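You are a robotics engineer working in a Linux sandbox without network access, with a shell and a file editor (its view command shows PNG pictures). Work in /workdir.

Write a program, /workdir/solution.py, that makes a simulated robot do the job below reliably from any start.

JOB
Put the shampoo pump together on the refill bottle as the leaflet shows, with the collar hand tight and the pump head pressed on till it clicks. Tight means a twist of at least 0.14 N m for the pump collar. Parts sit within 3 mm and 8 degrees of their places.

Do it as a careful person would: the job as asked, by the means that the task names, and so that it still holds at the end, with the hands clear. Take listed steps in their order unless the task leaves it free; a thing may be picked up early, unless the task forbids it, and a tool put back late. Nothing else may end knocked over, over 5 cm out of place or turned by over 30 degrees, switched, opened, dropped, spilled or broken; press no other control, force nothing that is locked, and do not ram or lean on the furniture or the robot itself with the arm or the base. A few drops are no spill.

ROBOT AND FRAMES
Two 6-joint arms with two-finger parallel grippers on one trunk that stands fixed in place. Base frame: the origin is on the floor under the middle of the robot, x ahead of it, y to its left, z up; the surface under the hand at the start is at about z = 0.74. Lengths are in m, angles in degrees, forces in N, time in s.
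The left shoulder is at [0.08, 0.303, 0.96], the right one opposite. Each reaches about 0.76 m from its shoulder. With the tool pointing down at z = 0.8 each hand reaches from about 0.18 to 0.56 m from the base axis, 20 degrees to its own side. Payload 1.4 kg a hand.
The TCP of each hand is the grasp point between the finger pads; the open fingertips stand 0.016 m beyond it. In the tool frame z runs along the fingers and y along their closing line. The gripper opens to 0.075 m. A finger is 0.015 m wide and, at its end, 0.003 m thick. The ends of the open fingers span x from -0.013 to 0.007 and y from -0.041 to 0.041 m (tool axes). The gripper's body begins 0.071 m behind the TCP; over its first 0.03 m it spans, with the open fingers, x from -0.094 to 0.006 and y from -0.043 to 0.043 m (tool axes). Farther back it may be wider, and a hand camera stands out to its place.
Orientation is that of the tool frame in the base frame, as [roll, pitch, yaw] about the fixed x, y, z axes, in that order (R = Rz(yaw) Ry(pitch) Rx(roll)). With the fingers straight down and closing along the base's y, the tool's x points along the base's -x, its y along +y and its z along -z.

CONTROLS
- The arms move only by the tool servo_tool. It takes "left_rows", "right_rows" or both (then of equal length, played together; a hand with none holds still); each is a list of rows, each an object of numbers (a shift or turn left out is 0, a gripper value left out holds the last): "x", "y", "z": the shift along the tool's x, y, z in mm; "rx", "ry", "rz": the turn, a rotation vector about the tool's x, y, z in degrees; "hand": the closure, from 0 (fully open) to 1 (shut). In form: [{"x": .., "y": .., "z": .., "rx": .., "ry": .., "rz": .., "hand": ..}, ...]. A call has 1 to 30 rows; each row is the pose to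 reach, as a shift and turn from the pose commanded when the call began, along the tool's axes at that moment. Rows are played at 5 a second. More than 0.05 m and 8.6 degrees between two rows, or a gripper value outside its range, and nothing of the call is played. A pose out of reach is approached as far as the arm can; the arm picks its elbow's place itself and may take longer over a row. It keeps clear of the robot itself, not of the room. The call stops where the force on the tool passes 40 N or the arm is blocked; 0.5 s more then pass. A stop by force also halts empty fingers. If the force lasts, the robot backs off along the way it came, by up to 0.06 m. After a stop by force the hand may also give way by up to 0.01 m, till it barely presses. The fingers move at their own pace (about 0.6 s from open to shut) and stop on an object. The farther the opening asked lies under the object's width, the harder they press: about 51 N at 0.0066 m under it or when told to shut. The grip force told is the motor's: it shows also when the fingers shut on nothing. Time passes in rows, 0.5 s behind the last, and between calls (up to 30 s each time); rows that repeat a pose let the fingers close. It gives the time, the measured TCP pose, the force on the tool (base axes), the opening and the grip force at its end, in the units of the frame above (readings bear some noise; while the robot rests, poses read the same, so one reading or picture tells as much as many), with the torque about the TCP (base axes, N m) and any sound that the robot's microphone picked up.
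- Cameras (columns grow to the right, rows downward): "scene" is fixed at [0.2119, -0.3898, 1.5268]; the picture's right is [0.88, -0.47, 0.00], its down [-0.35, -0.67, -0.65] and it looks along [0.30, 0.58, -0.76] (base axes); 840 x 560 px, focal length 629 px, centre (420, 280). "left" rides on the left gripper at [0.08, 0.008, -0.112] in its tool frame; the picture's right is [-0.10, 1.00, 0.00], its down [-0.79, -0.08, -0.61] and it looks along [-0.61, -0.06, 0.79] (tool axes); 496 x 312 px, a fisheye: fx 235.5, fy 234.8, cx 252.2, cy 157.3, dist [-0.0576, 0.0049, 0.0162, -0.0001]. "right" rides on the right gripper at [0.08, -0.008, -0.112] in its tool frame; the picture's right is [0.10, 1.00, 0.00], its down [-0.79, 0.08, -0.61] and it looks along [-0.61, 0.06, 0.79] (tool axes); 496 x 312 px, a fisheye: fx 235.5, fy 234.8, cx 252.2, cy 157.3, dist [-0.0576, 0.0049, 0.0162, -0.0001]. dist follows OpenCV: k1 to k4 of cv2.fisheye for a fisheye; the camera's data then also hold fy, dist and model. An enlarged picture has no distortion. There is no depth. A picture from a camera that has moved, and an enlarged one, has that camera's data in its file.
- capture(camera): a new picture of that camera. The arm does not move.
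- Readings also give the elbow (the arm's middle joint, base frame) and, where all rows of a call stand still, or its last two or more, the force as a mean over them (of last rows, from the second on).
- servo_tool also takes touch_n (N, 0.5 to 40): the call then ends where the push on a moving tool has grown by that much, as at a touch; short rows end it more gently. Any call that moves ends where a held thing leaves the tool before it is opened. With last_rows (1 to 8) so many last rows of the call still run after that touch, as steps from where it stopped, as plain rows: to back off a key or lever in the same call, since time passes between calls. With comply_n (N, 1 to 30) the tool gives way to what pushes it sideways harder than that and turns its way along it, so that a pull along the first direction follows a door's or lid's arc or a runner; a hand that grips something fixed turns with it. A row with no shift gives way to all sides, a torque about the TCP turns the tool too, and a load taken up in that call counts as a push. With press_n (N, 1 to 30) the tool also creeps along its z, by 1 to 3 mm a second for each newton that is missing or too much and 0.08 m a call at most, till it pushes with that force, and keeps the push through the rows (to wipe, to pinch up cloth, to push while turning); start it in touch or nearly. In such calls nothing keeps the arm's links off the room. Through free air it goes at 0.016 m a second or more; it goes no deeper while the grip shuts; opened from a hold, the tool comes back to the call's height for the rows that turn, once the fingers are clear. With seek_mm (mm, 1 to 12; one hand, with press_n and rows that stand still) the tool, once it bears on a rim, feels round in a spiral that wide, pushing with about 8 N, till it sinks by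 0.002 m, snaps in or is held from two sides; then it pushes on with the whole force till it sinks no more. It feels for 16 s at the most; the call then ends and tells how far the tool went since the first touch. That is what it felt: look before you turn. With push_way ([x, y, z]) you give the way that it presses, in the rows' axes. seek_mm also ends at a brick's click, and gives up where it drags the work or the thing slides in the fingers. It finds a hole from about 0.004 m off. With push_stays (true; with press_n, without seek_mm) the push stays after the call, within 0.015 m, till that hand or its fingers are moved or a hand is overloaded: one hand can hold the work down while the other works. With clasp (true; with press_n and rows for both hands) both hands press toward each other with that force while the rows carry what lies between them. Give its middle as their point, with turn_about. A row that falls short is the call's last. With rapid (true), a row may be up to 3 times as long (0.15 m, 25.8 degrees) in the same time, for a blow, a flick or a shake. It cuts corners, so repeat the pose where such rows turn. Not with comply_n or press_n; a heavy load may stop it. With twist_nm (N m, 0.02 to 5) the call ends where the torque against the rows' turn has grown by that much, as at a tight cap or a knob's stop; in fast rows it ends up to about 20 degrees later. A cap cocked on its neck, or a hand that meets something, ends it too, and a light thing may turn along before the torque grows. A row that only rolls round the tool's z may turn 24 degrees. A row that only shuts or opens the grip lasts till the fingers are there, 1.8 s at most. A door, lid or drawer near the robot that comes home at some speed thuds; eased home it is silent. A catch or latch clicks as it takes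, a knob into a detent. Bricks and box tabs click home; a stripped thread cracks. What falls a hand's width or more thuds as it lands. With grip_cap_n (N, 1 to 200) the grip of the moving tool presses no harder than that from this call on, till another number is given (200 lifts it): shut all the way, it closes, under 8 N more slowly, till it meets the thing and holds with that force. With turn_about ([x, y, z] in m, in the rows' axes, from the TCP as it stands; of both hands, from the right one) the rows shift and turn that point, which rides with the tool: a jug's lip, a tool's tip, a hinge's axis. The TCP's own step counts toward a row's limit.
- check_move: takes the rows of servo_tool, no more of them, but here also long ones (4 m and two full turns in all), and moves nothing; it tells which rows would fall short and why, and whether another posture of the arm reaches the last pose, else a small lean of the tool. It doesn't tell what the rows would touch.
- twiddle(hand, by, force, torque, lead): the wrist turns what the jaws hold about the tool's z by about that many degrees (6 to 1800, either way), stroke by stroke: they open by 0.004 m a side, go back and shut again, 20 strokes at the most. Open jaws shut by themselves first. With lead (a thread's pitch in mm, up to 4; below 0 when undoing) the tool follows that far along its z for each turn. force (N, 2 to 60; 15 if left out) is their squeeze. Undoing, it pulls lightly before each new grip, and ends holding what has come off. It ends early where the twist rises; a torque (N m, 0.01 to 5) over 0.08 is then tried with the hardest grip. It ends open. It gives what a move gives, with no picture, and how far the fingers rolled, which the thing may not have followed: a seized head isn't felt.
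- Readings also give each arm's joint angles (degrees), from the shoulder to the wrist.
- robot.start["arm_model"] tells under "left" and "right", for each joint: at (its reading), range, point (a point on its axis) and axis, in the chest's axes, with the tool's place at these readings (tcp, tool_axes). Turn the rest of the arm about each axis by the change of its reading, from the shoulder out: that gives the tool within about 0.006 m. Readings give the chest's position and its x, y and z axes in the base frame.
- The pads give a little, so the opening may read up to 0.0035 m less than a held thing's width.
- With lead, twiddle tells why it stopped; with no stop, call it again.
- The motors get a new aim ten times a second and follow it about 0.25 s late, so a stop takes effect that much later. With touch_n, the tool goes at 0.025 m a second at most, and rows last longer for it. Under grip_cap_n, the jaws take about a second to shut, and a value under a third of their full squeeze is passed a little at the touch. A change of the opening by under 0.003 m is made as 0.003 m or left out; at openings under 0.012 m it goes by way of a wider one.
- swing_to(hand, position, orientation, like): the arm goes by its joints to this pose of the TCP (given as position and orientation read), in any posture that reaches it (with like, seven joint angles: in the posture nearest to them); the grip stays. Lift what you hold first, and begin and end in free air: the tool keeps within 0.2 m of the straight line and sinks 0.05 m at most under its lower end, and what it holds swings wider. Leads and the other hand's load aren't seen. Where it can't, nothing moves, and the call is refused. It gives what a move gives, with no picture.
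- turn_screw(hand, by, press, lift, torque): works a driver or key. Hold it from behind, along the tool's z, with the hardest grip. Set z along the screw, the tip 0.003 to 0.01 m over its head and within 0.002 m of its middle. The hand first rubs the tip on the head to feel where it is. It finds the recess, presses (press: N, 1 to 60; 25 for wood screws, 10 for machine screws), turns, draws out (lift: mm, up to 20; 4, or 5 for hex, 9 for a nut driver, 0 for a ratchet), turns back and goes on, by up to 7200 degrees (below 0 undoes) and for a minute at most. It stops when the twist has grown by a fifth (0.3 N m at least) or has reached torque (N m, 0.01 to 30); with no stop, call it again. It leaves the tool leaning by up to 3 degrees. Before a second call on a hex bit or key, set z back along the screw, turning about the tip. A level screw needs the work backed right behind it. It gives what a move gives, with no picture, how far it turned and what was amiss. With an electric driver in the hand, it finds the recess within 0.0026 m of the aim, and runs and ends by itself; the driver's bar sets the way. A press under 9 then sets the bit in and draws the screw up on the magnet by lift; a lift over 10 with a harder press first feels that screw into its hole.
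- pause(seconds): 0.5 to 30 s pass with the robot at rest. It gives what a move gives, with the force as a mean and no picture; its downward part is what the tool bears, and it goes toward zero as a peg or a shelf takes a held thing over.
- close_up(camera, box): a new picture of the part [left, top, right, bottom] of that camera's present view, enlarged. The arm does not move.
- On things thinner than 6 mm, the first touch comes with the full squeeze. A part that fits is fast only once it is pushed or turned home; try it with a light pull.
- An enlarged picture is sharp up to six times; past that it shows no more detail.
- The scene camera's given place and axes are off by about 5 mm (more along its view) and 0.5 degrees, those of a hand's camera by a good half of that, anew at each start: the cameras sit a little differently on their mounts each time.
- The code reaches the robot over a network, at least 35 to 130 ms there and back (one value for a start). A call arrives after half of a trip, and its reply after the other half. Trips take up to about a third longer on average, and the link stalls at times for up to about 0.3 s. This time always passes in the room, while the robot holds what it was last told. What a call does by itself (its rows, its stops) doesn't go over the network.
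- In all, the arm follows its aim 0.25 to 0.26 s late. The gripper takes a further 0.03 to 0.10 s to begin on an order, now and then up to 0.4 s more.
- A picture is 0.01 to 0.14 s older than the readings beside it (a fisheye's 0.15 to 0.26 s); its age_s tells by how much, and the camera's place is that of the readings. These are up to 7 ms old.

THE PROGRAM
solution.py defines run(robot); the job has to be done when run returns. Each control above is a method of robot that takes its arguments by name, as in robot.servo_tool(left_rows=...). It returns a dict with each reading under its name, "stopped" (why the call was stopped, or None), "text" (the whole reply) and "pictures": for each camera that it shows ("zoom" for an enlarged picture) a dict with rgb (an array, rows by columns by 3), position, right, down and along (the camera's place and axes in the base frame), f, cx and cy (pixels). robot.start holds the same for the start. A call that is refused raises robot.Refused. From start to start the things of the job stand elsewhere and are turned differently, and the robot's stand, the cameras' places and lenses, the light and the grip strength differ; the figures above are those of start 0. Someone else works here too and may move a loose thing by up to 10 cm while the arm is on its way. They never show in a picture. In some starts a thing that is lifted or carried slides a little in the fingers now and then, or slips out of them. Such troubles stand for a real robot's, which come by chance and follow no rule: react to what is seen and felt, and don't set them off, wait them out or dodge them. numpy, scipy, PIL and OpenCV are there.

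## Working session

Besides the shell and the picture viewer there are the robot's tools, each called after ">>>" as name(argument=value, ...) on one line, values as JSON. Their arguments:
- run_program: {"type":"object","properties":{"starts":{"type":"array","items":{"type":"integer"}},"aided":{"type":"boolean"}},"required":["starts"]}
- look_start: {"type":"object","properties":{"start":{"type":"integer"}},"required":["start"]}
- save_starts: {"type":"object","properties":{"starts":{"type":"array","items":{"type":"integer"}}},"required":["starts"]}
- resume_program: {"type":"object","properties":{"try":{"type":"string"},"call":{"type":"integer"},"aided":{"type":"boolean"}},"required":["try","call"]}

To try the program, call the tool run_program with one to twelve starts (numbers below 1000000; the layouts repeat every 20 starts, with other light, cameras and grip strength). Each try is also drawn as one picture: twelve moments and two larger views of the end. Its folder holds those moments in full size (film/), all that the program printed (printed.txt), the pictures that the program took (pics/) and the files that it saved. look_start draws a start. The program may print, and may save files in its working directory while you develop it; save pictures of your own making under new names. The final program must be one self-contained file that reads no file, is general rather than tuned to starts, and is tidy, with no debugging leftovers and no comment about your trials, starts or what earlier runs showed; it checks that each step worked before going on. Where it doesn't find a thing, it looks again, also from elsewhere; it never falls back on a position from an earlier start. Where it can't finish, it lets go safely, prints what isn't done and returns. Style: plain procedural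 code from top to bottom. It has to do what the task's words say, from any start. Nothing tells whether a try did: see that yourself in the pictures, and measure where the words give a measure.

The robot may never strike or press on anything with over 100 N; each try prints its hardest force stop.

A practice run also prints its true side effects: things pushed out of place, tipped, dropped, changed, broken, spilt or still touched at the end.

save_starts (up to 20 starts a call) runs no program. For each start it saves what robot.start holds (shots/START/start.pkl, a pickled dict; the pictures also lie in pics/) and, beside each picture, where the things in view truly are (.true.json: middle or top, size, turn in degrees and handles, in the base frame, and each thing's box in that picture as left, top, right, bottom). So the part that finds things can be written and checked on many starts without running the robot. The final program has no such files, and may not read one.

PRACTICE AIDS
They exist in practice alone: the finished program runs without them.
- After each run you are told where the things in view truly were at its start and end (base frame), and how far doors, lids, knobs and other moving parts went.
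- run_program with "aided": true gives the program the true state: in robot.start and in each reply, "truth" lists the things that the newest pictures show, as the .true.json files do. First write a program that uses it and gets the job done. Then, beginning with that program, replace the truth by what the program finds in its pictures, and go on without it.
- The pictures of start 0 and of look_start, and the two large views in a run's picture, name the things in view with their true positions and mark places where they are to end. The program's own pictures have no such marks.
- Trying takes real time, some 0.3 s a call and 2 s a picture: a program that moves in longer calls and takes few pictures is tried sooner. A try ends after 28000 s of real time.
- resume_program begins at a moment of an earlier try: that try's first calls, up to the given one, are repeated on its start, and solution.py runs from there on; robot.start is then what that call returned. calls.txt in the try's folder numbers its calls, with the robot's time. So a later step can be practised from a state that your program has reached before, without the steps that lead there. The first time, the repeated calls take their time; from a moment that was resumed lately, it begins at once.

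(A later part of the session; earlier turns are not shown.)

```bash
cd /workdir && cat src/e_fit.py src/f_robot.py
```

```text
# ---------------------------------------------------------------- fitting models to pictures

def ramp(x, low, high):
    return np.minimum(np.maximum((x - low) / (high - low), 0), 1)


def tones(rgb):
    """Redness, blueness and brightness, as logarithms. Where red is burnt out, it is judged by the blue."""
    logs = np.log(np.asarray(rgb, np.float32) + 4)
    red, blue = logs[..., 0] - logs[..., 1], logs[..., 2] - logs[..., 1]
    return np.stack([np.where(rgb[..., 0] > 248, np.maximum(red, -0.72 * blue), red), blue, logs[..., 1]], -1)


def table_tones(rgb, usual):
    """The table's tones in one picture: the camera's usual ones, at the brightness of this exposure."""
    sample = tones(rgb[::8, ::8]).reshape(-1, 3)
    light = sample[(norm(sample[:, :2] - usual[:2]) < 0.09) & (abs(sample[:, 2] - usual[2]) < 0.6), 2]
    return np.array([*usual[:2], np.median(np.r_[light, np.full(150, usual[2])])], np.float32)


def likeness(colour, rgb, table):
    """How well pixels match a named colour, from 0 to 1, judged against the table's tones."""
    red, blue, light = np.moveaxis(tones(rgb) - table, -1, 0)
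    cool = blue - red
    if colour == "red":
        return ramp(np.minimum(red, red + blue + 0.1), 0.15, 0.35)
    if colour == "blue":
        return ramp(cool, 0.6, 0.85)
    if colour == "amber":
        return ramp(cool, -0.18, -0.38) * ramp(red + blue, 0.3, 0.15)
    if colour == "pine":
        return (0.4 + 0.6 * ramp(red + 0.65 * blue, -0.015, -0.05)) * ramp(cool, 0.33, 0.23)
    grey = ramp(cool, 0.18, 0.33) * ramp(cool, 0.85, 0.65)
    if colour == "white":
        return grey * ramp(light, -0.7, -0.35)
    if colour == "black":
        dark = ramp(light, -0.65, -1.0) * ramp(abs(cool - 0.25), 0.65, 0.45)
        return np.maximum(dark, grey * ramp(light, 0.25, -0.05))
    return grey


def project(view, points):
    p = at(inv(view["T"]), points)
    return p[..., :2] / np.maximum(p[..., 2:], 1) * view["f"] + [view["cx"] - 0.5, view["cy"] - 0.5]


def visible_edges(view, body, T, others):
    """A body's edge points that the view shows, with tangents, outward ways and which lie on the silhouette."""
    eye = view["T"][:3, 3]
    points, tangents, outward, contour = outline(body, at(inv(T), eye))
    points, tangents, outward = at(T, points), tangents @ T[:3, :3].T, unit(outward @ T[:3, :3].T)
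    across = np.cross(tangents, unit(points - eye))
    pixels = project(view, points)
    keep = np.flatnonzero((norm(across) > 0.3) & ((pixels > 6) & (pixels < len(view["rgb"]) - 7)).all(1))
    across = unit(across) * np.sign((across * outward).sum(1))[:, None]
    keep = keep[~hidden(points[keep] + 0.3 * outward[keep], eye, body, T, -0.1)]
    for other, place, margin in others:
        keep = keep[~hidden(points[keep] + unit(eye - points[keep]) * margin, eye, other, place, margin)]
    beyond = points[keep] + 0.7 * across[keep]
    free = contour[keep] & ~hidden(beyond + (beyond - eye), eye, body, T, 0)
    return points[keep], tangents[keep], across[keep], free


def edge_offsets(view, body, points, tangents, across, free, reach):
    """How far across each edge point the picture's edge lies, how much it counts, and how plain it is."""
    pixels = project(view, points)
    step = project(view, points + across) - pixels
    along = project(view, points + tangents) - pixels
    s = np.linspace(-1, 1, 31) * max(1.3 * reach, 7 / np.median(norm(step)))
    beside = np.linspace(-2.4, 2.4, 11) if body["wiry"] else np.array([-0.3, 0, 0.3]) * body["spacing"]
    grid = pixels[:, None] + s[:, None] * step[:, None] + beside[:, None, None, None] * along[:, None]
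    rgb = cv2.remap(view["rgb"], grid.reshape(-1, len(s), 2).astype(np.float32), None, cv2.INTER_LINEAR,
                    borderMode=cv2.BORDER_REPLICATE).reshape(len(beside), len(points), len(s), 3)
    if body["wiry"]:
        like = likeness(body["colour"], rgb, view["table"]).max(0)
        rgb = 60 * like[..., None]
    else:
        rgb = rgb.mean(0)
        like = likeness(body["colour"], rgb, view["table"])
    slope = norm(rgb[:, 4:-2] + rgb[:, 5:-1] - rgb[:, 1:-5] - rgb[:, 2:-4]) / 2
    within, without = (like[:, :-6] + like[:, 1:-5]) / 2, (like[:, 5:-1] + like[:, 6:]) / 2
    gate = np.where(free[:, None], within * (1 - 0.75 * without) + 0.06, 0.4 * within * without + 0.02)
    clear = np.maximum(slope - np.quantile(slope, 0.25, axis=1)[:, None], 0)
    merit = (gate * clear ** 2 / (clear ** 2 + 100))[:, 1:-1]
    merit *= (slope[:, 1:-1] >= slope[:, :-2]) & (slope[:, 1:-1] >= slope[:, 2:])
    k = (merit * np.exp(-(s[4:-4] / s[-4]) ** 2) * clear[:, 1:-1] ** 0.3).argmax(1)
    rows = np.arange(len(k))
    a, b, c = slope[rows, k], slope[rows, k + 1], slope[rows, k + 2]
    offset = s[k + 4] + np.clip((a - c) / np.minimum(a - 2 * b + c, -1e-6) / 2, -1, 1) * (s[1] - s[0])
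    return offset, merit[rows, k], ramp(clear[rows, k + 1], 2.5, 7) * (0.5 + 0.5 * like[:, :15].max(1))


def leverage(frame, points, across):
    """How far each of the six motions of a frame carries the points across their edges."""
    way = across @ frame[:3, :3]
    return np.c_[way, np.cross(at(inv(frame), points), way) * RAD]


def fit(views, guesses, others=(), reaches=(4, 3, 2, 1.4, 1, 1)):
    """Lay models onto their edges in several views at once.

    guesses maps a name to (body, pose, frame, doubt): doubt says how far the pose may be off along and about the
    axes of frame. Views taken from one stand of a camera share its error. Returns the poses; for each the
    share of its visible edges that the pictures bear out (None where too little is in view); and the cameras.
    """
    stands = {view["stand"]: view for view in views}
    keys = list(guesses) + list(stands)
    doubt = np.concatenate([guess[3] for guess in guesses.values()] + [view["doubt"] for view in stands.values()])
    slot = {key: slice(6 * i, 6 * i + 6) for i, key in enumerate(keys)}
    x = np.zeros(len(doubt))
    for reach in reaches:
        poses = {name: moved(T, frame, x[slot[name]]) for name, (_, T, frame, _) in guesses.items()}
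        rows, names = [], []
        for view, name in itertools.product(views, guesses):
            body, _, frame, _ = guesses[name]
            seen = dict(view, T=moved(view["T"], view["T"], x[slot[view["stand"]]]))
            rest = [(guesses[other][0], poses[other], 0) for other in guesses if other != name]
            points, tangents, across, free = visible_edges(seen, body, poses[name], [*view["hands"], *others, *rest])
            if len(points) < 4:
                continue
            offset, merit, plain = edge_offsets(seen, body, points, tangents, across, free, reach)
            J = np.zeros((len(points), len(x)))
            J[:, slot[name]] = leverage(frame, points, across)
            J[:, slot[view["stand"]]] = -leverage(view["T"], points, across)
            pixel = norm(points - seen["T"][:3, 3]) / view["f"]
            rows.append(np.c_[offset + J @ x, merit * (free | (reach < 2.5)), pixel, plain, J])
            names += [name] * len(points)
        if not rows:
            return poses, dict.fromkeys(guesses), {stand: view["T"] for stand, view in stands.items()}
        rows = np.concatenate(rows)
        (target, merit, pixel, plain), J = rows[:, :4].T, rows[:, 4:]
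        for width in (1, 0.5, 0.3, 0.2):
            scale = np.hypot(width * reach, pixel)
            weight = merit / (1 + ((target - J @ x) / scale) ** 2) ** 2 / (0.1 + (0.2 * reach) ** 2 + pixel ** 2)
            x = np.linalg.solve(J.T @ (J * weight[:, None]) + np.diag(doubt ** -2.0), J.T @ (weight * target))
    agrees = plain * (abs(target - J @ x) < 0.3 + pixel)
    support = {name: agrees[np.array(names) == name].mean() if names.count(name) >= 12 else None for name in guesses}
    return ({name: moved(T, frame, x[slot[name]]) for name, (_, T, frame, _) in guesses.items()}, support,
            {stand: moved(view["T"], view["T"], x[slot[stand]]) for stand, view in stands.items()})


# ---------------------------------------------------------------- driving the arms

PLAY = np.array([0.27, 0.66, 0.5, 0.45, 0.42, 0.4])  # how far friction lets each joint trail its command
DROOP = np.array([0, 0, 0.17, 0, 0, 0])
JAWS = shift(y=1.2)  # the middle between the fingers, seen from the tool frame

arms = {}    # for each hand: its calibration, its last readings, its command and what it holds
places = {}  # the pose of each thing that is not in a hand
fixed = {}   # bodies that are only to be kept clear of


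def true_pose(hand, q):
    """Where the jaws really are when the motors read q."""
    arm = arms[hand]
    return arm["base"] @ forward(hand, q + arm["offset"] + sag(hand, q)) @ JAWS


def tool(hand):
    return true_pose(hand, arms[hand]["q"])


def joints_for(hand, T, spare=2.0):
    """The motor angles that bring the jaws to T, or None where a joint would have less than spare left."""
    q = inverse(hand, inv(arms[hand]["base"]) @ T @ inv(JAWS))
    if q is None:
        return None
    q = q - arms[hand]["offset"]
    if (q < LOW + spare).any() or (q > HIGH - spare).any() or q[2] < ELBOW_BEND + 8 + spare:
        return None
    return q - sag(hand, q)


def note(reply):
    for hand, arm in arms.items():
        q = inverse(hand, read_pose(reply, hand))
        arm["q"] = read_joints(reply, hand) if q is None else q
        arm["opening"] = reply[hand + "_grip_width"] * 1000
    return reply


def ease(robot, hand):
    """Set the hand's command to where the hand is, so that it is known again and presses on nothing."""
    arm = arms[hand]
    arm["command"] = q = arm["q"]
    T = forward(hand, q)
    angles = Rotation.from_matrix(T[:3, :3]).as_euler("xyz", degrees=True)
    try:
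        note(robot.swing_to(hand=hand, position=(T[:3, 3] / 1000).tolist(), orientation=angles.tolist(),
                            like=np.insert(q, 2, 0).tolist()))
    except robot.Refused:
        pass


def command(robot, paths, **options):
    """Send joint commands, one row each, for one or both hands. Returns the last reply."""
    count = max(len(path) for path in paths.values())
    for first in range(0, count, 30):
        rows = {}
        for hand, path in paths.items():
            start = inv(forward(hand, arms[hand]["command"]))
            part = [path[min(i, len(path) - 1)] for i in range(first, min(first + 30, count))]
            steps = [start @ forward(hand, q) for q in part]
            rows[hand + "_rows"] = [dict(zip(("x", "y", "z", "rx", "ry", "rz"), np.r_[T[:3, 3], rotvec(T)].tolist()))
                                    for T in steps]
            arms[hand]["command"] = part[-1]
        reply = note(robot.servo_tool(**rows, **options))
        if reply["stopped"]:
            for hand in paths:
                ease(robot, hand)
            break
    return reply


def follow(robot, paths, **options):
    """Take the joints through these angles, leading each by its play. Returns the last reply."""
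    commands = {}
    for hand, path in paths.items():
        arm = arms[hand]
        last, lead, commands[hand] = arm["q"], arm["command"] + DROOP - arm["q"], []
        for q in [*path, path[-1]]:
            lead = np.clip(lead + 8 * (q - last), -PLAY, PLAY)
            commands[hand].append(q - DROOP + lead)
            last = q
    return command(robot, commands, **options)


def paced(count):
    """Fractions of a way for count rows, starting and ending slowly."""
    t = np.arange(1, count + 1) / count
    return 0.45 * t + 0.55 * t * t * (3 - 2 * t)


def sweep(hand, start, end, speed=1.0):
    """Rows straight through joint space, none longer than a row may be."""
    poses = [forward(hand, start + (end - start) * t) for t in np.linspace(0, 1, 9)]
    steps = np.array([gap(a, b) for a, b in zip(poses, poses[1:])])
    count = 8 * max(norm(steps[:, :3]).max() / 30, norm(steps[:, 3:]).max() / 5.6) / speed
    return [start + (end - start) * t for t in paced(int(count) + 1)]


def glide(robot, hand, goal, pace=12.0, **options):
    """Move the jaws on a straight line, pace mm a row. Returns whether nothing stopped them."""
    start = tool(hand)
    step = gap(start, goal)
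    count = int(max(norm(step[:3]) / pace, norm(step[3:]) / 3)) + 1
    path = [joints_for(hand, nudged(start, step * t), -1) for t in paced(count)]
    path = list(itertools.takewhile(lambda q: q is not None, path))
    return bool(path) and not follow(robot, {hand: path}, **options)["stopped"] and len(path) == count


def settle(robot, hand, goal, within, point=TIPS[:3, 3]):
    """Trim the joints till a point that rides with the jaws is near its place."""
    arm, q = arms[hand], joints_for(hand, goal, -1)
    for _ in range(4):
        if q is None or norm((at(tool(hand), point) - at(goal, point)) * [1, 1, 0.6]) < within:
            return
        error, lead = q - arm["q"], arm["command"] + DROOP - arm["q"]
        limit = np.where(error * lead > 0, np.clip(abs(lead), PLAY, PLAY + 0.5), PLAY)
        wanted = q - DROOP + np.clip(lead + 12 * error, -limit, limit)
        command(robot, {hand: [np.where(abs(error) > 0.06, wanted, arm["command"])] * 2})


def jaws(robot, hand, opening, force=None):
    """Open the jaws to a width, or shut them with a force."""
    options = {"grip_cap_n": force} if force else {}
    rows = [{"hand": float(np.clip(1 - opening / OPEN, 0, 1))}] * (4 if force else 1)
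    return note(robot.servo_tool(**{hand + "_rows": rows}, **options))


# ---------------------------------------------------------------- taking pictures

def camera_pose(picture):
    u, _, v = np.linalg.svd(np.c_[picture["right"], picture["down"], picture["along"]])
    return pose(u @ v, np.array(picture["position"]) * 1000)


def bent(lens, angle):
    """How far from the middle of a fisheye picture, in focal lengths, a ray at this angle falls."""
    return angle * (1 + sum(k * angle ** (2 * i + 2) for i, k in enumerate(lens["dist"])))


def gripper(hand, T, opening, margin=0.0):
    """The bodies of a gripper with their poses and margins."""
    fingers = [(FINGERS[side], T @ shift(y=side * opening / 2), margin / 3) for side in (-1, 1)]
    return fingers + [(PALM, T, margin)]


def locate_view(view):
    """Work out from a view's readings where its camera and the two grippers were."""
    hand, poses = view["hand"], {hand: true_pose(hand, q) for hand, (q, _) in view["readings"].items()}
    view["T"] = poses[hand] @ arms[hand]["mount"]
    view["hands"] = (gripper(hand, poses[hand], view["readings"][hand][1], 1.5)
                     + gripper(OTHER[hand], poses[OTHER[hand]], view["readings"][OTHER[hand]][1], 5)
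                     + [(CAMERA, poses[OTHER[hand]], 5)])
    return view


def close_up(robot, hand, point, radius):
    """An enlarged picture from a hand's camera of what lies within radius of a point, or None if out of view."""
    arm = arms[hand]
    lens, p = arm["lens"], at(inv(tool(hand) @ arm["mount"]), point)
    height, width = lens["size"]
    middle = [lens["cx"], lens["cy"]] + lens["f"] * unit(p[:2]) * bent(lens, angle_between(p, UP) * RAD)
    if not (30 < middle[0] < width - 30 and 0 < middle[1] < height):
        return None
    half = np.clip(lens["f"] * np.arctan(radius / norm(p)), 41, 120)
    middle = np.clip(middle, half, [width - half, height - half])
    picture = robot.close_up(camera=hand, box=np.r_[middle - half, middle + half].round().astype(int).tolist())
    picture = picture["pictures"]["zoom"]
    return locate_view({"rgb": cv2.GaussianBlur(picture["rgb"], (0, 0), 0.8), "f": picture["f"], "cx": picture["cx"],
                        "cy": picture["cy"], "hand": hand, "table": table_tones(picture["rgb"], arm["table"]),
                        "stand": (hand, *arm["q"]), "doubt": np.array([1, 1, 1, 0.12, 0.12, 0.12]),
                        "readings": {h: (a["q"], a["opening"]) for h, a in arms.items()}})


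def aimed(hand, eye, target, roll=0.0, lift=18.0):
    """The pose of the jaws at which the camera sees the target from eye, clear of the fingers."""
    along = unit(np.asarray(target, float) - eye)
    right = unit(np.cross(UP, along + [1e-3, 0, 0]))
    right = unit(right - along * (right @ along))
    return pose(np.c_[right, np.cross(along, right), along], eye) @ rz(roll) @ rx(-lift) @ inv(arms[hand]["mount"])
```

```bash
cd /workdir && cat src/h_calib.py src/i_find.py
```

```text
# ---------------------------------------------------------------- calibrating the arms by their own pictures

def fit_mount(robot, hand):
    """Correct the camera's place on the gripper by where it sees the two fingertips."""
    T, half = tool(hand), arms[hand]["opening"] / 2
    views = [close_up(robot, hand, at(T, [0, side * half, 2]), 24) for side in (-1, 1)]
    for view in views:
        view.update(hands=[], doubt=np.array([4, 4, 6, 0.01, 0.01, 0.01]))
    dump(hand + "_tips.pkl", (views, T, half))  # DEBUG
    guesses = {side: (FINGERTIPS[side], T @ shift(y=side * half), T, np.full(6, 0.01)) for side in (-1, 1)}
    _, support, cameras = fit(views, guesses, reaches=(7, 7, 5, 3, 2, 1.4, 1, 1))
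    log("mount", hand, support, gap(T @ arms[hand]["mount"], cameras[views[0]["stand"]]))  # DEBUG
    seen = min(share or 0 for share in support.values()) > 0.2
    if seen:
        arms[hand]["mount"] = inv(T) @ cameras[views[0]["stand"]]
    return seen


def features(lens, grey, mask):
    """Rays to the distinctive spots of a fisheye picture, and their descriptors."""
    large = cv2.resize(grey, None, fx=2, fy=2, interpolation=cv2.INTER_CUBIC)
    spots, marks = cv2.SIFT_create(1200, contrastThreshold=0.02).detectAndCompute(large, mask)
    flat = (np.array([spot.pt for spot in spots]) + 0.25) / 2 - 0.5 - [lens["cx"], lens["cy"]]
    flat /= [lens["f"], lens["fy"]]
    angles = np.linspace(0, 1.4, 300)
    angle = np.interp(norm(flat), bent(lens, angles), angles)
    return np.c_[unit(flat) * np.sin(angle)[:, None], np.cos(angle)], np.sqrt(marks / marks.sum(1, keepdims=True))


def tracks(shots):
    """Spots that three or more pictures share: for each sighting its picture, its spot and its ray."""
    masks = {}
    for hand in SIDE:
        own_body = np.percentile([shot["grey"] for shot in shots if shot["hand"] == hand], 85, axis=0) < 110
        masks[hand] = cv2.resize(1 - cv2.dilate(own_body.astype(np.uint8), np.ones((7, 7))), None, fx=2, fy=2)
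    found = [features(arms[shot["hand"]]["lens"], shot["grey"], masks[shot["hand"]]) for shot in shots]
    first = np.cumsum([0] + [len(rays) for rays, _ in found])
    links = []
    for i, j in itertools.combinations(range(len(shots)), 2):
        alike = found[i][1] @ found[j][1].T
        best, (second, top) = alike.argmax(1), np.partition(alike, -2, axis=1)[:, -2:].T
        own = np.flatnonzero((alike.argmax(0)[best] == np.arange(len(best))) & (1 - top < 0.55 * (1 - second)))
        if len(own) >= 15:
            a, b = found[i][0][own], found[j][0][best[own]]
            _, good = cv2.findEssentialMat(a[:, :2] / a[:, 2:], b[:, :2] / b[:, 2:], np.eye(3), cv2.USAC_DEFAULT,
                                           0.999, 0.003)
            if good is not None and good.sum() >= 14:
                links.append(np.c_[first[i] + own, first[j] + best[own]][good.ravel() > 0])
    links = np.concatenate(links).T
    _, spot = connected_components(coo_matrix((np.ones(links.shape[1]), links), (first[-1],) * 2), directed=False)
    shot = np.repeat(np.arange(len(shots)), np.diff(first))
    seen = coo_matrix((np.ones(len(spot)), (spot, shot))).toarray()
    keep = ((seen.sum(1) >= 3) & (seen.max(1) == 1))[spot]
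    return shot[keep], np.unique(spot[keep], return_inverse=True)[1], np.vstack([rays for rays, _ in found])[keep]


def totals(index, values):
    out = np.zeros((index.max() + 1, *values.shape[1:]))
    np.add.at(out, index, values)
    return out


def calibrate(shots):
    """Find the joints' zero errors and the cameras' and shoulders' true places by bundle adjustment.

    Returns the spots that the pictures share, in the base frame.
    """
    shot, spot, rays = tracks(shots)
    nominal = {hand: arms[hand]["mount"] for hand in SIDE}
    own = {"left": slice(0, 18), "right": slice(18, 36)}
    doubt = np.r_[np.concatenate([[2.0] * 6 + [arms[hand]["mount doubt"]] * 3 + [0.25] * 3 + [8, 3, 2, 0.3, 0.3, 0.001]
                                  for hand in own]), np.full(6 * len(shots), 0.1)]
    x, count = np.zeros(len(doubt)), len(shots)

    def camera(i, x):
        hand = shots[i]["hand"]
        offset, mount, base = x[own[hand]].reshape(3, 6)
        arms[hand].update(offset=offset, mount=moved(nominal[hand], TIPS, mount),
                          base=moved(np.eye(4), shift(60, 300 * SIDE[hand], 960), base))
        return true_pose(hand, shots[i]["q"] + x[36 + 6 * i:42 + 6 * i]) @ arms[hand]["mount"]

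    for step, scale in enumerate([0.1] * 3 + [0.03] * 3 + [0.01] * 4 + [0.004] * 4 + [0.002] * 8):
        if step in (0, 10):
            J = np.zeros((count, 6, len(x)))
            for i in range(count):
                columns, here = own[shots[i]["hand"]], camera(i, x)
                J[i, :, columns] = np.transpose([gap(here, camera(i, x + d / 100)) * 100 for d in np.eye(len(x))[columns]])
                J[i, :, 36 + 6 * i:42 + 6 * i] = J[i, :, columns][:, :6]
            J = J.reshape(6 * count, -1)
        cameras = np.array([camera(i, x) for i in range(count)])
        eye, ray = cameras[shot, :3, 3], np.einsum("nij,nj->ni", cameras[shot, :3, :3], rays)
        if step == 0:
            flat = np.eye(3) - ray[:, :, None] * ray[:, None]
            spots = np.linalg.solve(totals(spot, flat + 1e-6 * np.eye(3)), totals(spot, flat @ eye[..., None]))[..., 0]
            depth = (totals(spot, ((spots[spot] - eye) * ray).sum(1)) / np.bincount(spot))[spot]
            depth = np.where(depth > 100, np.clip(depth, 200, 3000), 1500)
            spots = totals(spot, eye + ray * depth[:, None]) / np.bincount(spot)[:, None]
        way = unit(spots[spot] - eye)
        root = 2 / np.sqrt(scale ** 2 + norm(way - ray) ** 2)[:, None, None]
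        miss = root * (way - ray)[..., None]
        by_spot = root * (np.eye(3) - way[:, :, None] * way[:, None]) / norm(spots[spot] - eye)[:, None, None]
        by_camera = np.concatenate([-by_spot, root * RAD * np.cross(np.eye(3), ray[:, None])], 2)
        loose = np.linalg.inv(totals(spot, by_spot.mT @ by_spot) + 3e-6 * np.eye(3))
        pull = totals(spot, by_spot.mT @ miss)
        both = np.zeros((count, len(spots), 6, 3))
        both[shot, spot] = by_camera.mT @ by_spot
        through, both = [m.transpose(0, 2, 1, 3).reshape(6 * count, -1) for m in (both @ loose, both)]
        firm, push = -through @ both.T, -through @ pull.ravel()
        for i in range(count):
            rows = by_camera[shot == i].reshape(-1, 6)
            firm[6 * i:6 * i + 6, 6 * i:6 * i + 6] += rows.T @ rows
            push[6 * i:6 * i + 6] += rows.T @ miss[shot == i].ravel()
        change = -np.linalg.solve(J.T @ firm @ J + np.diag(doubt ** -2.0), J.T @ push + x / doubt ** 2)
        x += change
        spots -= (loose @ (pull + (both.T @ J @ change).reshape(-1, 3, 1)))[..., 0]
    for i in range(count):
        camera(i, x)
    log("calibration", len(spots), np.bincount(shot), np.median(norm(way - ray)) * 235, x[:18], x[18:36], x[36:].std())  # DEBUG
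    return spots[totals(spot, norm(way - ray)) / np.bincount(spot) < 0.003]


# ---------------------------------------------------------------- finding things

WORKSPACE = np.array([[290.0, -430], [680, 560]])
STANDING, LYING, UPSIDE_DOWN = (0, 24), (80, 100), (156, 180)
STANCES = {"seal": [STANDING, UPSIDE_DOWN], "barrel": [(75, 105)], "ball": [(0, 0)], "spring": [STANDING, LYING],
           "piston": [STANDING, LYING], "collar": [STANDING, LYING, UPSIDE_DOWN], "head": [STANDING, LYING, UPSIDE_DOWN],
           "bottle": [(0, 0)]}


def covered(view, bodies):
    """Which pixels of a view the bodies cover, with a little to spare."""
    mask = np.zeros(view["rgb"].shape[:2], np.uint8)
    for body, T, _ in bodies:
        for piece in body["pieces"]:
            if at(inv(view["T"]) @ T, piece)[:, 2].max() > 10:
                cv2.fillConvexPoly(mask, cv2.convexHull(project(view, at(T, piece)).astype(np.int32)), 1)
    return cv2.dilate(mask, np.ones((7, 7))) > 0


def sample(view, picture, points, others):
    """The values of a picture made from a view at points in space; NaN where the view does not show them."""
    picture = np.pad(np.where(covered(view, [*view["hands"], *others]), np.nan, picture), 1, constant_values=np.nan)
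    column, row = np.clip(project(view, points) + 1.5, 0, len(picture) - 1).astype(np.int32).T
    return picture[row, column]


def presence(views, body, points, others):
    """How well the views agree that each point is filled with the body's colour, from 0 to 1."""
    total, count = np.full(len(points), np.log(0.2), np.float32), np.ones(len(points), np.float32)
    live = np.arange(len(points))
    for view in views:
        like = likeness(body["colour"], view["rgb"], view["table"])
        if body["wiry"] or body["colour"] == "grey":
            size = int(5 * view["f"] / norm(points[len(points) // 2] - view["T"][:3, 3])) + 2
            like = cv2.morphologyEx(like, cv2.MORPH_CLOSE, np.ones((size, size)))
        values = sample(view, np.log(0.08 + cv2.blur(like, (3, 3))), points[live], others)
        total[live] += np.nan_to_num(values)
        count[live] += np.isfinite(values)
        live = live[(count[live] < 6) | (total[live] > count[live] * np.log(0.12))]
    return np.exp(total / count)


def find_boards(views):
    """Enter the two boards in places: pale rectangles in a plan of the table that is made from all the views."""
    cell = 2.5
    grid = np.mgrid[tuple(slice(a, b, cell) for a, b in zip(*WORKSPACE))]
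    points = np.c_[grid.reshape(2, -1).T, np.full(grid[0].size, TABLE + 5)]
    layers = [sample(view, (tones(cv2.blur(view["rgb"], (3, 3))) - view["table"]) @ [-5, -3.2, 1], points, around())
              for view in views]
    plan = np.nanmedian([*layers, np.zeros(len(points))], 0).reshape(grid[0].shape).clip(-0.3, 0.5)
    yaws, scores = np.arange(-134, -45, 1.5), []
    for yaw in yaws:
        score = 0
        for side, (length, away) in enumerate([(75, 82), (82, 75)] * 2):
            u, v, _ = at(rz(-yaw - 90 * side), np.mgrid[-48:49, -48:49, :1].reshape(3, -1).T * cell).T
            step = (abs(v) < length) * (away - u) * np.exp(-((away - u) / 6) ** 2)
            score += np.sqrt(cv2.filter2D(plan, -1, step.reshape(97, 97) / abs(step).sum()).clip(0))
        scores.append(score)
    scores, found = np.array(scores), []
    for _ in BOARDS:
        k, i, j = np.unravel_index(scores.argmax(), scores.shape)
        found.append(shift(*grid[:, i, j], TABLE) @ rz(yaws[k]))
        log("  board", found[-1], yaws[k], scores.max())  # DEBUG
        scores[:, norm(np.moveaxis(grid, 0, -1) - grid[:, i, j]) < 150] = 0
    log("  next", scores.max())  # DEBUG
    for name, T in zip(BOARDS, sorted(found, key=lambda T: -T[1, 3])):
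        poses, _, _ = fit(best_views(views, name, T, 12), {name: guess(name, T, (4, 1, 0.01, 2))}, around())
        places[name] = poses[name]


def probes(body, inner, outer, count=140):
    """Points near the body's surface, at signed distances between inner and outer."""
    corners = np.vstack(body["pieces"])
    points = np.random.default_rng(0).uniform(corners.min(0) - outer - 1, corners.max(0) + outer + 1, (20000, 3))
    d = distance(body, points)
    return points[(d > inner) & (d < outer)][:count]


def candidates(views, name, others, region):
    """For each way in which a thing may rest, the poses that best fill the space that has its colour, with scores."""
    body, rng = LOOKS[name], np.random.default_rng(0)
    cell, top = {"bottle": (5, 870), "ball": (2.5, 768)}.get(name, (3, 806))
    low = np.r_[region[0], TABLE - 4]
    grid = np.mgrid[tuple(slice(a, b, cell) for a, b in zip(low, [*region[1], top]))].astype(np.float32)
    points = grid.reshape(3, -1).T
    volume = presence(views, body, points, others)
    odds = np.maximum(volume.astype(float) - 0.2, 1e-3) ** 3
    volume = np.pad(volume.reshape(grid.shape[1:]), 1)
    inside, outside = probes(body, -2, -0.4) - body["middle"], probes(body, 3, 7) - body["middle"]
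    hull = np.vstack(BODIES[name]["pieces"])
    hull = hull[ConvexHull(hull).vertices] - body["middle"]
    weights = np.r_[np.full(len(inside), 1 / len(inside)), np.full(len(outside), -0.8 / len(outside))]

    def rested(angles, p):
        R = Rotation.from_euler("zyz", angles, degrees=True).as_matrix()
        below = (R[:, 2] @ hull.T).min(1)
        p[:, 2] = np.clip(p[:, 2] + below, TABLE - 3, TABLE + (0 if name == "bottle" else 9)) - below
        index = (np.vstack([inside, outside]) @ R.mT + (p[:, None] - low)) / cell + 1
        return angles, p, map_coordinates(volume, index.transpose(2, 0, 1), order=1) @ weights

    found = []
    for least, most in STANCES[name]:
        limits = np.array([[-999, least, -999], [999, most, 999]])
        angles = rng.uniform(*limits, (1500, 3))
        p = points[rng.choice(len(points), len(angles), p=odds / odds.sum())] - Rotation.from_euler(
            "zyz", angles, degrees=True).apply(inside[rng.integers(len(inside), size=len(angles))])
        angles, p, score = rested(angles, p)
        for size in np.geomspace(1, 0.1, 30):
            turns = rng.normal(size=p.shape) * size * min(700 / body["radius"], 25)
            trial = rested(np.clip(angles + turns, *limits), p + rng.normal(size=p.shape) * size * (2 + body["radius"] / 8))
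            better = trial[2] > score
            angles[better], p[better], score[better] = (values[better] for values in trial)
            keep = np.argsort(-score)[:max(int(0.88 * len(score)), 120)]
            angles, p, score = angles[keep], p[keep], score[keep]
        best = []
        for (spin, tilt, yaw), middle, value in zip(angles, p, score):
            T = shift(*middle) @ rz(yaw) @ ry(tilt) @ rz(spin) @ shift(*-body["middle"])
            if len(best) < 2 and all(apart(name, T, other) > body["radius"] for other, _ in best):
                best.append((T, value))
        found += best
    return [(T, value) for T, value in found if value > 0.75 * max(value for _, value in found)]


def apart(name, A, B):
    """How far two poses of a thing differ, leaving out what its symmetry hides."""
    body = BODIES[name]
    if name == "ball":
        return norm(at(A, body["middle"]) - at(B, body["middle"]))
    ends = body["middle"] + body["radius"] * np.array([UP, -UP] + [[1, 0, 0]] * (name == "head"))
    turned = norm(at(A, ends[::-1]) - at(B, ends)).max() if name == "spring" else np.inf
    return min(norm(at(A, ends) - at(B, ends)).max(), turned)


def around(*skipped):
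    """The bodies that stand about, with their poses, leaving out the named ones."""
    return [(BODIES[name], T, 1.0) for name, T in places.items() if name not in skipped] + list(fixed.values())


def best_views(views, name, T, count):
    """The views that show most of a thing, and largest."""
    worth = []
    for view in views:
        points = visible_edges(view, LOOKS[name], T, [*view["hands"], *around(name)])[0]
        worth.append(len(points) * min(view["f"], 500) / norm(T[:3, 3] - view["T"][:3, 3]) ** 1.5)
    return [views[i] for i in np.argsort(worth)[::-1][:count] if worth[i]]


def guess(name, T, doubt):
    """A guess for fit that may be off by so many mm and degrees, across and along the vertical."""
    across, high, tilt, yaw = doubt
    frame = shift(*at(T, LOOKS[name]["middle"]))
    return LOOKS[name], T, frame, np.array([across, across, high, tilt, tilt, yaw], float)


def find(views, name, region=WORKSPACE, least=0.1):
    """Search the views for a thing. Returns its pose, or None if they bear out less than least of its outline."""
    others = around(name, *BOARDS) + [(POST, places[board], 1) for board in BOARDS[:1] if board in places]
    doubt = {"bottle": (5, 3, 0.3, 0.01), "ball": (4, 3, 0.01, 0.01)}.get(name, (4, 3, 12, 12))
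    results = []
    for T, score in candidates(views, name, others, region):
        poses, support, _ = fit(best_views(views, name, T, 8), {name: guess(name, T, doubt)}, around(name))
        log("  candidate", name, T, score, poses[name], support[name])  # DEBUG
        if (support[name] or 0) > least and score > 0.05:
            odd = name in ("seal", "collar") and poses[name][2, 2] < 0
            results.append((support[name] * score * (0.7 if odd else 1), poses[name]))
    return max(results, key=lambda result: result[0], default=(0, None))[1]


def find_leaflet(spots):
    """A block that covers the leaflet, from the printed spots on its leaning face, or None."""
    spots = spots[(spots[:, 0] > 600) & (spots[:, 0] < 950) & (abs(spots[:, 1]) < 500) & (spots[:, 2] > TABLE + 15)]
    if len(spots) < 15:
        return None
    a, b, c = spots[np.random.default_rng(0).integers(len(spots), size=(3, 300))]
    normals = unit(np.cross(b - a, c - a))
    near = (abs(((spots[:, None] - a) * normals).sum(-1)) < 4) & (norm(normals) > 0.5)
    spots = spots[near[:, near.sum(0).argmax()]]
    back = np.linalg.svd(spots - spots.mean(0))[2][2]
    back *= np.sign(back[0])
    side = unit(np.cross(UP, back))
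    T = pose(np.c_[back, side, np.cross(back, side)], spots.mean(0))
    width = at(inv(T), spots)[:, 1]
    T = T @ shift(0, (width.min() + width.max()) / 2, (TABLE - T[2, 3]) / T[2, 2])
    half = max(420 - np.ptp(width) / 2, np.ptp(width) / 2) + 5
    return solid("white", blocks=[box((0, -half, 0), (60, half, 320))], spacing=50), T, 1.0


def headroom(name, T):
    """How far a thing at T is above what it would rest on."""
    points = at(T, BODIES[name]["edges"][:, 0])
    boards = [distance(LOOKS[board], at(inv(places[board]), points)).min() for board in BOARDS]
    return min(points[:, 2].min() - TABLE, *boards)


def level():
    """Tilt and lift the calibrated frame till the things rest on the table and the boards. Returns that change."""
    things, middle, x = [name for name in places if name not in BOARDS], shift(500, 50, TABLE), np.zeros(3)
    for board in BOARDS:
        places[board][2, 3] = TABLE
    levers = np.array([[1, places[name][1, 3] - 50, 500 - places[name][0, 3]] for name in things]) * [1, RAD, RAD]
    for width in (4, 2, 1, 1):
        change = moved(np.eye(4), middle, np.r_[0, 0, x, 0])
        error = np.array([headroom(name, change @ places[name]) for name in things])
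        weighted = levers.T / (1 + (error / width) ** 2) ** 2
        x = np.linalg.solve(weighted @ levers + np.diag([0.02, 2, 2]), weighted @ (levers @ x - error))
    log("level", x, dict(zip(things, error)))  # DEBUG
    for arm in arms.values():
        arm["base"] = change @ arm["base"]
    for name in things:
        places[name] = change @ places[name]
    return change
```

```bash
cd /workdir && cat src/j_plan.py src/k_survey.py
```

```text
# ---------------------------------------------------------------- keeping clear

LIMBS = [solid("white", blocks=[stud(radius, -30, length + 30, 0, 0)], spacing=100)
         for radius, length in ((48, UPPER_ARM), (45, FOREARM), (40, WRIST))]
GIVE = 3.0  # fingertips may come this much closer to the table and the boards than to anything else
BOUNDS = np.array([[140, -560, TABLE - GIVE], [760, 640, 1500]])


def joints(hand, q):
    """Where the shoulder, the elbow and the two wrist joints are."""
    return at(arms[hand]["base"], chain(hand, q + arms[hand]["offset"])[1][1:5])


def limbs(hand, q, margin):
    ends = joints(hand, q)
    return [(body, pose(tipping(UP, b - a), a), margin) for body, a, b in zip(LIMBS, ends, ends[1:])]


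def arm_bodies(hand, q, margin=8.0):
    T = true_pose(hand, q)
    return gripper(hand, T, arms[hand]["opening"], margin) + [(CAMERA, T, margin)] + limbs(hand, q, margin)


def obstacles(hand, *skipped):
    """What a hand has to keep clear of, leaving out the named things."""
    things = [(BODIES[name], shift(z=-GIVE * (name in BOARDS)) @ T, 0)
              for name, T in places.items() if name not in skipped]
    return things + list(fixed.values()) + arm_bodies(OTHER[hand], arms[OTHER[hand]]["q"])


def shell(*openings):
    """Points on a gripper whose jaws stand at these openings."""
    fingers = np.vstack([FINGER_SKIN + [0, opening / 2, 0] for opening in openings])
    return np.vstack([fingers, fingers * [1, -1, 1], PALM_SKIN])


def room(points, bodies, spare=0.0, most=8.0):
    """The least distance, up to most, from points to bodies, less what each point is to have to spare."""
    spare, columns = spare + np.zeros(len(points)), points.T.copy()
    low, high = (columns - spare).min(1), (columns + spare).max(1)
    for body, T, margin in bodies:
        middle, reach = at(T, body["middle"]), abs(T[:3, :3]) @ body["half"] + margin + max(most, 0)
        if (middle - reach < high).all() and (middle + reach > low).all():
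            near = (abs(columns - middle[:, None]) - reach[:, None]).max(0) < spare
            if near.any():
                most = min(most, (distance(body, at(inv(T), points[near])) - spare[near]).min() - margin)
    return most


def clearance(hand, q, points, bodies, most=8.0):
    """The room round an arm at q that carries these points. Those far from the fingertips need more of it."""
    T, ends = true_pose(hand, q), joints(hand, q)
    spare = 0.035 * np.hypot(points[:, 0], points[:, 2] - 12)
    points = at(T, points)
    columns = points.T.copy()
    most = min(most, *((columns - spare).min(1) - BOUNDS[0]), *(BOUNDS[1] - columns.max(1)))
    if abs(q[3]) > 70 or abs(q[4] - 90) > 45:
        most = room(at(T, CAMERA_BLOCKS[1]), limbs(hand, q, -15), 0, most)
    if most > 0:
        most = room(points, bodies, spare, most)
    return room(np.vstack([np.linspace(ends[1], ends[2], 7), ends[3]]), bodies, 52, most)


def laden(hand):
    """Points on a gripper and on what it holds."""
    loads = [at(H, BODIES[name]["skin"]) for name, H in arms[hand]["holds"].items()]
    return np.vstack([shell(arms[hand]["opening"]), *loads])


def route(hand, goal):
    """Joint angles to pass through on a clear way to the goal, or None."""
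    start, points, bodies, rng = arms[hand]["q"], laden(hand), obstacles(hand), np.random.default_rng(0)
    ends = [(true_pose(hand, q)[:3, 3], clearance(hand, q, points, bodies, 20) - 1.5) for q in (start, goal)]

    def passable(q):
        p = true_pose(hand, q)[:3, 3]
        return clearance(hand, q, points, bodies, 20) > min(16, *(free + 0.1 * norm(p - end) for end, free in ends))

    @functools.cache
    def clear(i, j):
        rows = sweep(hand, nodes[i], nodes[j], 0.6)
        return all(passable(rows[k]) for k in rng.permutation(len(rows)))

    nodes = [start, goal]
    if clear(0, 1):
        return [goal]
    extra = [joints_for(hand, shift(z=up) @ true_pose(hand, q)) for q in (start, goal) for up in (30, 70, 120)]
    extra += [start + (goal - start) * t - [0, back, 0, 0, 0, 0] for t in (0, 0.5, 1) for back in (8, 20)] + [REST]
    extra += [start + (goal - start) * rng.random() + rng.normal([0, -10, 0, 0, 0, 0], 20) for _ in range(40)]
    nodes += [q for q in extra if q is not None and (q > LOW + 2).all() and (q < HIGH - 2).all() and passable(q)]
    effort = norm((np.array(nodes)[:, None] - nodes) * [1, 1, 1, 0.6, 0.5, 0.4]) + 5
    ways = [list(itertools.pairwise((0, *via, 1))) for count in (1, 2, 3)
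            for via in itertools.permutations(range(2, min(len(nodes), 60 if count < 3 else 18)), count)]
    for way in sorted(ways, key=lambda way: sum(effort[leg] for leg in way)):
        if all(clear(*leg) for leg in (way[0], way[-1], *way)):
            return [nodes[j] for _, j in way]
    return None


# ---------------------------------------------------------------- choosing grasps

# For each thing: the grip force, and where it may be taken (height, width there, how far out on the fingers).
GRIPS = {"bottle": (30, [(113, 37, 8)]),
         "seal": (8, [(8.5, 37, 12)]),
         "barrel": (25, [(88, 24.5, 7), (96, 24.5, 7), (103, 24.5, 7), (109, 24.5, 8), (127, 26, 12)]),
         "ball": (8, [(6.5, 13, 11.5)]),
         "spring": (8, [(23, 17.8, 10)]),
         "piston": (12, [(41, 11.8, 11.5)]),
         "collar": (20, [(22, 45.8, 7)]),
         "head": (20, [(17.5, 28, 10)])}
# For each part: the part that it is lined up with, its height over the bottle's foot, and the most that it may be
# above that when it is let go.
SEATS = {"seal": ("bottle", 116, 4), "barrel": ("seal", 8, 40), "ball": ("barrel", 83, 59),
         "spring": ("barrel", 90, 40), "piston": ("barrel", 120, 8), "collar": ("barrel", 107, 10),
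         "head": ("piston", 158, 3)}
AZIMUTHS = np.arange(0, 360, 15)
built = ["bottle"]  # the bottle and the parts that are on it


def stack(*skipped):
    return [(BODIES[name], places[name], 0) for name in built if name not in skipped]


def stack_top():
    return max(at(T, body["skin"])[:, 2].max() for body, T, _ in stack())


def grip_pose(height, lean, out):
    """The jaws in a thing's frame, closing across its axis and leaning from it."""
    return shift(z=height) @ ry(180 + lean) @ shift(1, 0, -out)


def backed(T, away):
    """The jaws at T, drawn back as nearly upward as can be without a move along their closing line."""
    return shift(*away * unit(UP - T[:3, 1] * T[2, 1])) @ T


def hover(name):
    """How far back from its grasp the jaws wait, clear above a thing."""
    return 85.0 if name == "bottle" and "piston" in built else 50.0


def strain(q):
    """A penalty for joint angles close to their ends, or with the arm stretched out."""
    return ramp(np.minimum(q - LOW, HIGH - q), 14, 2).sum() + 2 * ramp(q[2], 55, 25)


def rating(hand, poses, points, bodies, least):
    """The room that a hand has through these poses, up to 8, less its strain; -99 where that is under least."""
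    free, worst = 8, 0
    for T in (poses[-1], *poses[:-1]):
        q = joints_for(hand, T, 3)
        if q is None or (free := clearance(hand, q, points, bodies, free)) < least:
            return -99
        worst = max(worst, strain(q))
    return free - worst


def lowest(T, width):
    """How far above T the jaws have to stay to open without touching what is built."""
    points, bodies = shell(width + 0.6, width + 7), stack()
    return next((up for up in np.arange(0, 70, 1.5) if room(at(shift(z=up) @ T, points), bodies) > 0), 99)


def grasps(name):
    """The grasps that a thing's own shape allows: the jaws in its frame at azimuth 0, the width, and the azimuths."""
    own = [(BODIES[part], inv(places[name]) @ places[part], 0) for part in (built if name in built else [name])]
    spots = [(SEATS["collar"][1] + 18, 45.8, 8)] if name == "bottle" and "collar" in built else GRIPS[name][1]
    for (height, width, out), lean in itertools.product(spots, range(-110, 111, 10)):
        G, points = grip_pose(height, lean, out), shell(width + 4)
        fits = [room(at(rz(a) @ G, points), own) > 1.6 for a in (AZIMUTHS if name in ("head", "bottle") else [0])]
        if any(fits):
            yield G, width, np.broadcast_to(fits, AZIMUTHS.shape)


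def ways_to_take(hand, name, T, G, width, allowed):
    """For each azimuth, how well a hand can take a thing at T, and how wide it should open for it."""
    bodies, results = obstacles(hand, *(built if name in built else [name])), []
    for azimuth, allow in zip(AZIMUTHS, allowed):
        poses = [backed(T @ rz(azimuth) @ G, away) for away in (0, 12, 28, hover(name))]
        best = (-99, 0)
        if allow and all(joints_for(hand, P, 3) is not None for P in poses[::3]):
            for play in (8, 5.5, 3.5):
                if best[0] < play - 1:
                    opening = min(width + 2 * play, OPEN)
                    value = rating(hand, poses, shell(opening, width), bodies, 1)
                    if value > best[0]:
                        own = room(np.vstack([at(P, shell(opening)) for P in poses[:3]]), [(BODIES[name], T, 0)])
                        best = max(best, (min(value, own) if own > 2 else -99, opening))
        results.append(best)
    return np.array(results).T


def ways_to_leave(hand, name, T, G, width):
    """For each azimuth, how well a hand can bring a thing down to T and leave it there."""
    if name in SEATS and name not in built:
        low, high = lowest(T @ G, width), stack_top() + 12 - T[2, 3]
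        if low > SEATS[name][2]:
            return np.full(len(AZIMUTHS), -99.0)
    else:
        low, high = 0, hover(name)
    bodies, points = obstacles(hand, name, *built), shell(width + 12)
    heights = (low, (low + high) / 2, max(high, low + 30))
    return np.array([rating(hand, [shift(z=up) @ T @ rz(azimuth) @ G for up in heights], points, bodies, 4)
                     for azimuth in AZIMUTHS]) - low / 10


def choose_grasp(name, goal, keyed):
    """The best way to take a thing to a goal, whose turn about its axis counts if keyed. None if there is none.

    Returns the hand, its pose in the thing's frame, the thing's width there, the opening, and the goal as turned.
    """
    T, options = places[name], []
    flips = [np.eye(4)] + [shift(z=2 * BODIES[name]["middle"][2]) @ rx(180)] * (name == "spring")
    for (G, width, allowed), hand, flip in itertools.product(grasps(name), SIDE, flips):
        if (T @ flip)[2, 2] * G[2, 2] > 0.1 or abs(G[2, 2]) < 0.7 * abs(T[2, 2]) - 0.45:
            continue
        here, openings = ways_to_take(hand, name, T @ flip, G, width, allowed)
        if here.max() < -50:
            continue
        there = ways_to_leave(hand, name, goal, G, width)
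        score = here + (there if keyed else there.max()) - 3 * (1 + G[2, 2])
        k = score.argmax()
        options.append((score[k], hand, flip, rz(AZIMUTHS[k]) @ G, width, openings[k],
                        goal if keyed else goal @ rz(AZIMUTHS[there.argmax()] - AZIMUTHS[k]), here[k], there.max()))
    best = max(options, key=lambda option: option[0], default=[-99])
    if best[0] < -50:
        return None
    log("grasp", name, best[1], best[0], best[7:], "lean", angle_between(best[3][:3, 2], -UP) * np.sign(best[3][2, 0]), "h", best[3][2, 3], best[4:6])  # DEBUG
    places[name] = T @ best[2]
    return best[1], *best[3:7]


# ---------------------------------------------------------------- the first look round

# Joint angles, well above everything on the table, that show it from many sides and turn every joint.
REST = np.array([5.0, 9, 105, 80, 90, 0])
SURVEY = np.array([[-26, 33, 71, 70, 85, -62], [-13, -11, 136, 3, 75, -51], [23, -6, 134, 6, 106, -82],
                   [14, 39, 61, 79, 96, -20], [12, 29, 77, 65, 105, 50], [5, 13, 109, 20, 58, 71],
                   [-4, -22, 139, 19, 86, -1], [24, -31, 114, 73, 117, 53], [-25, 21, 106, 82, 56, 39]], float)


def wake(robot):
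    for hand in SIDE:
        picture = robot.start["pictures"][hand]
        lens = {key: picture[key] for key in ("f", "fy", "cx", "cy", "dist")} | {"size": picture["rgb"].shape[:2]}
        arms[hand] = {"base": np.eye(4), "offset": np.zeros(6), "lens": lens, "holds": {},
                      "mount": inv(read_pose(robot.start, hand) @ JAWS) @ camera_pose(picture)}
    note(robot.start)
    for hand in SIDE:
        ease(robot, hand)


def look_round(robot):
    """Take both hands through the survey poses. Returns fisheye shots for calibration and enlarged views."""
    shots, views = [], []
    for step, (left, right) in enumerate([(REST, REST), *zip(SURVEY, np.roll(SURVEY, -4, 0))]):
        follow(robot, {hand: sweep(hand, arms[hand]["q"], q) for hand, q in zip(SIDE, (left, right))})
        note(robot.pause(seconds=0.5))
        for hand, s in SIDE.items():
            rgb = robot.capture(camera=hand)["pictures"][hand]["rgb"]
            shots.append({"hand": hand, "q": arms[hand]["q"], "grey": cv2.cvtColor(rgb, cv2.COLOR_RGB2GRAY)})
            if step == 0:
                arms[hand]["table"] = np.median(tones(rgb[10:90, 150:350]), (0, 1))
                arms[hand]["mount doubt"] = 0.4 if fit_mount(robot, hand) else 3
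            else:
                views += [close_up(robot, hand, [500, s * y, TABLE], 170) for y in (90, 350)]
    return shots, [view for view in views if view]
```

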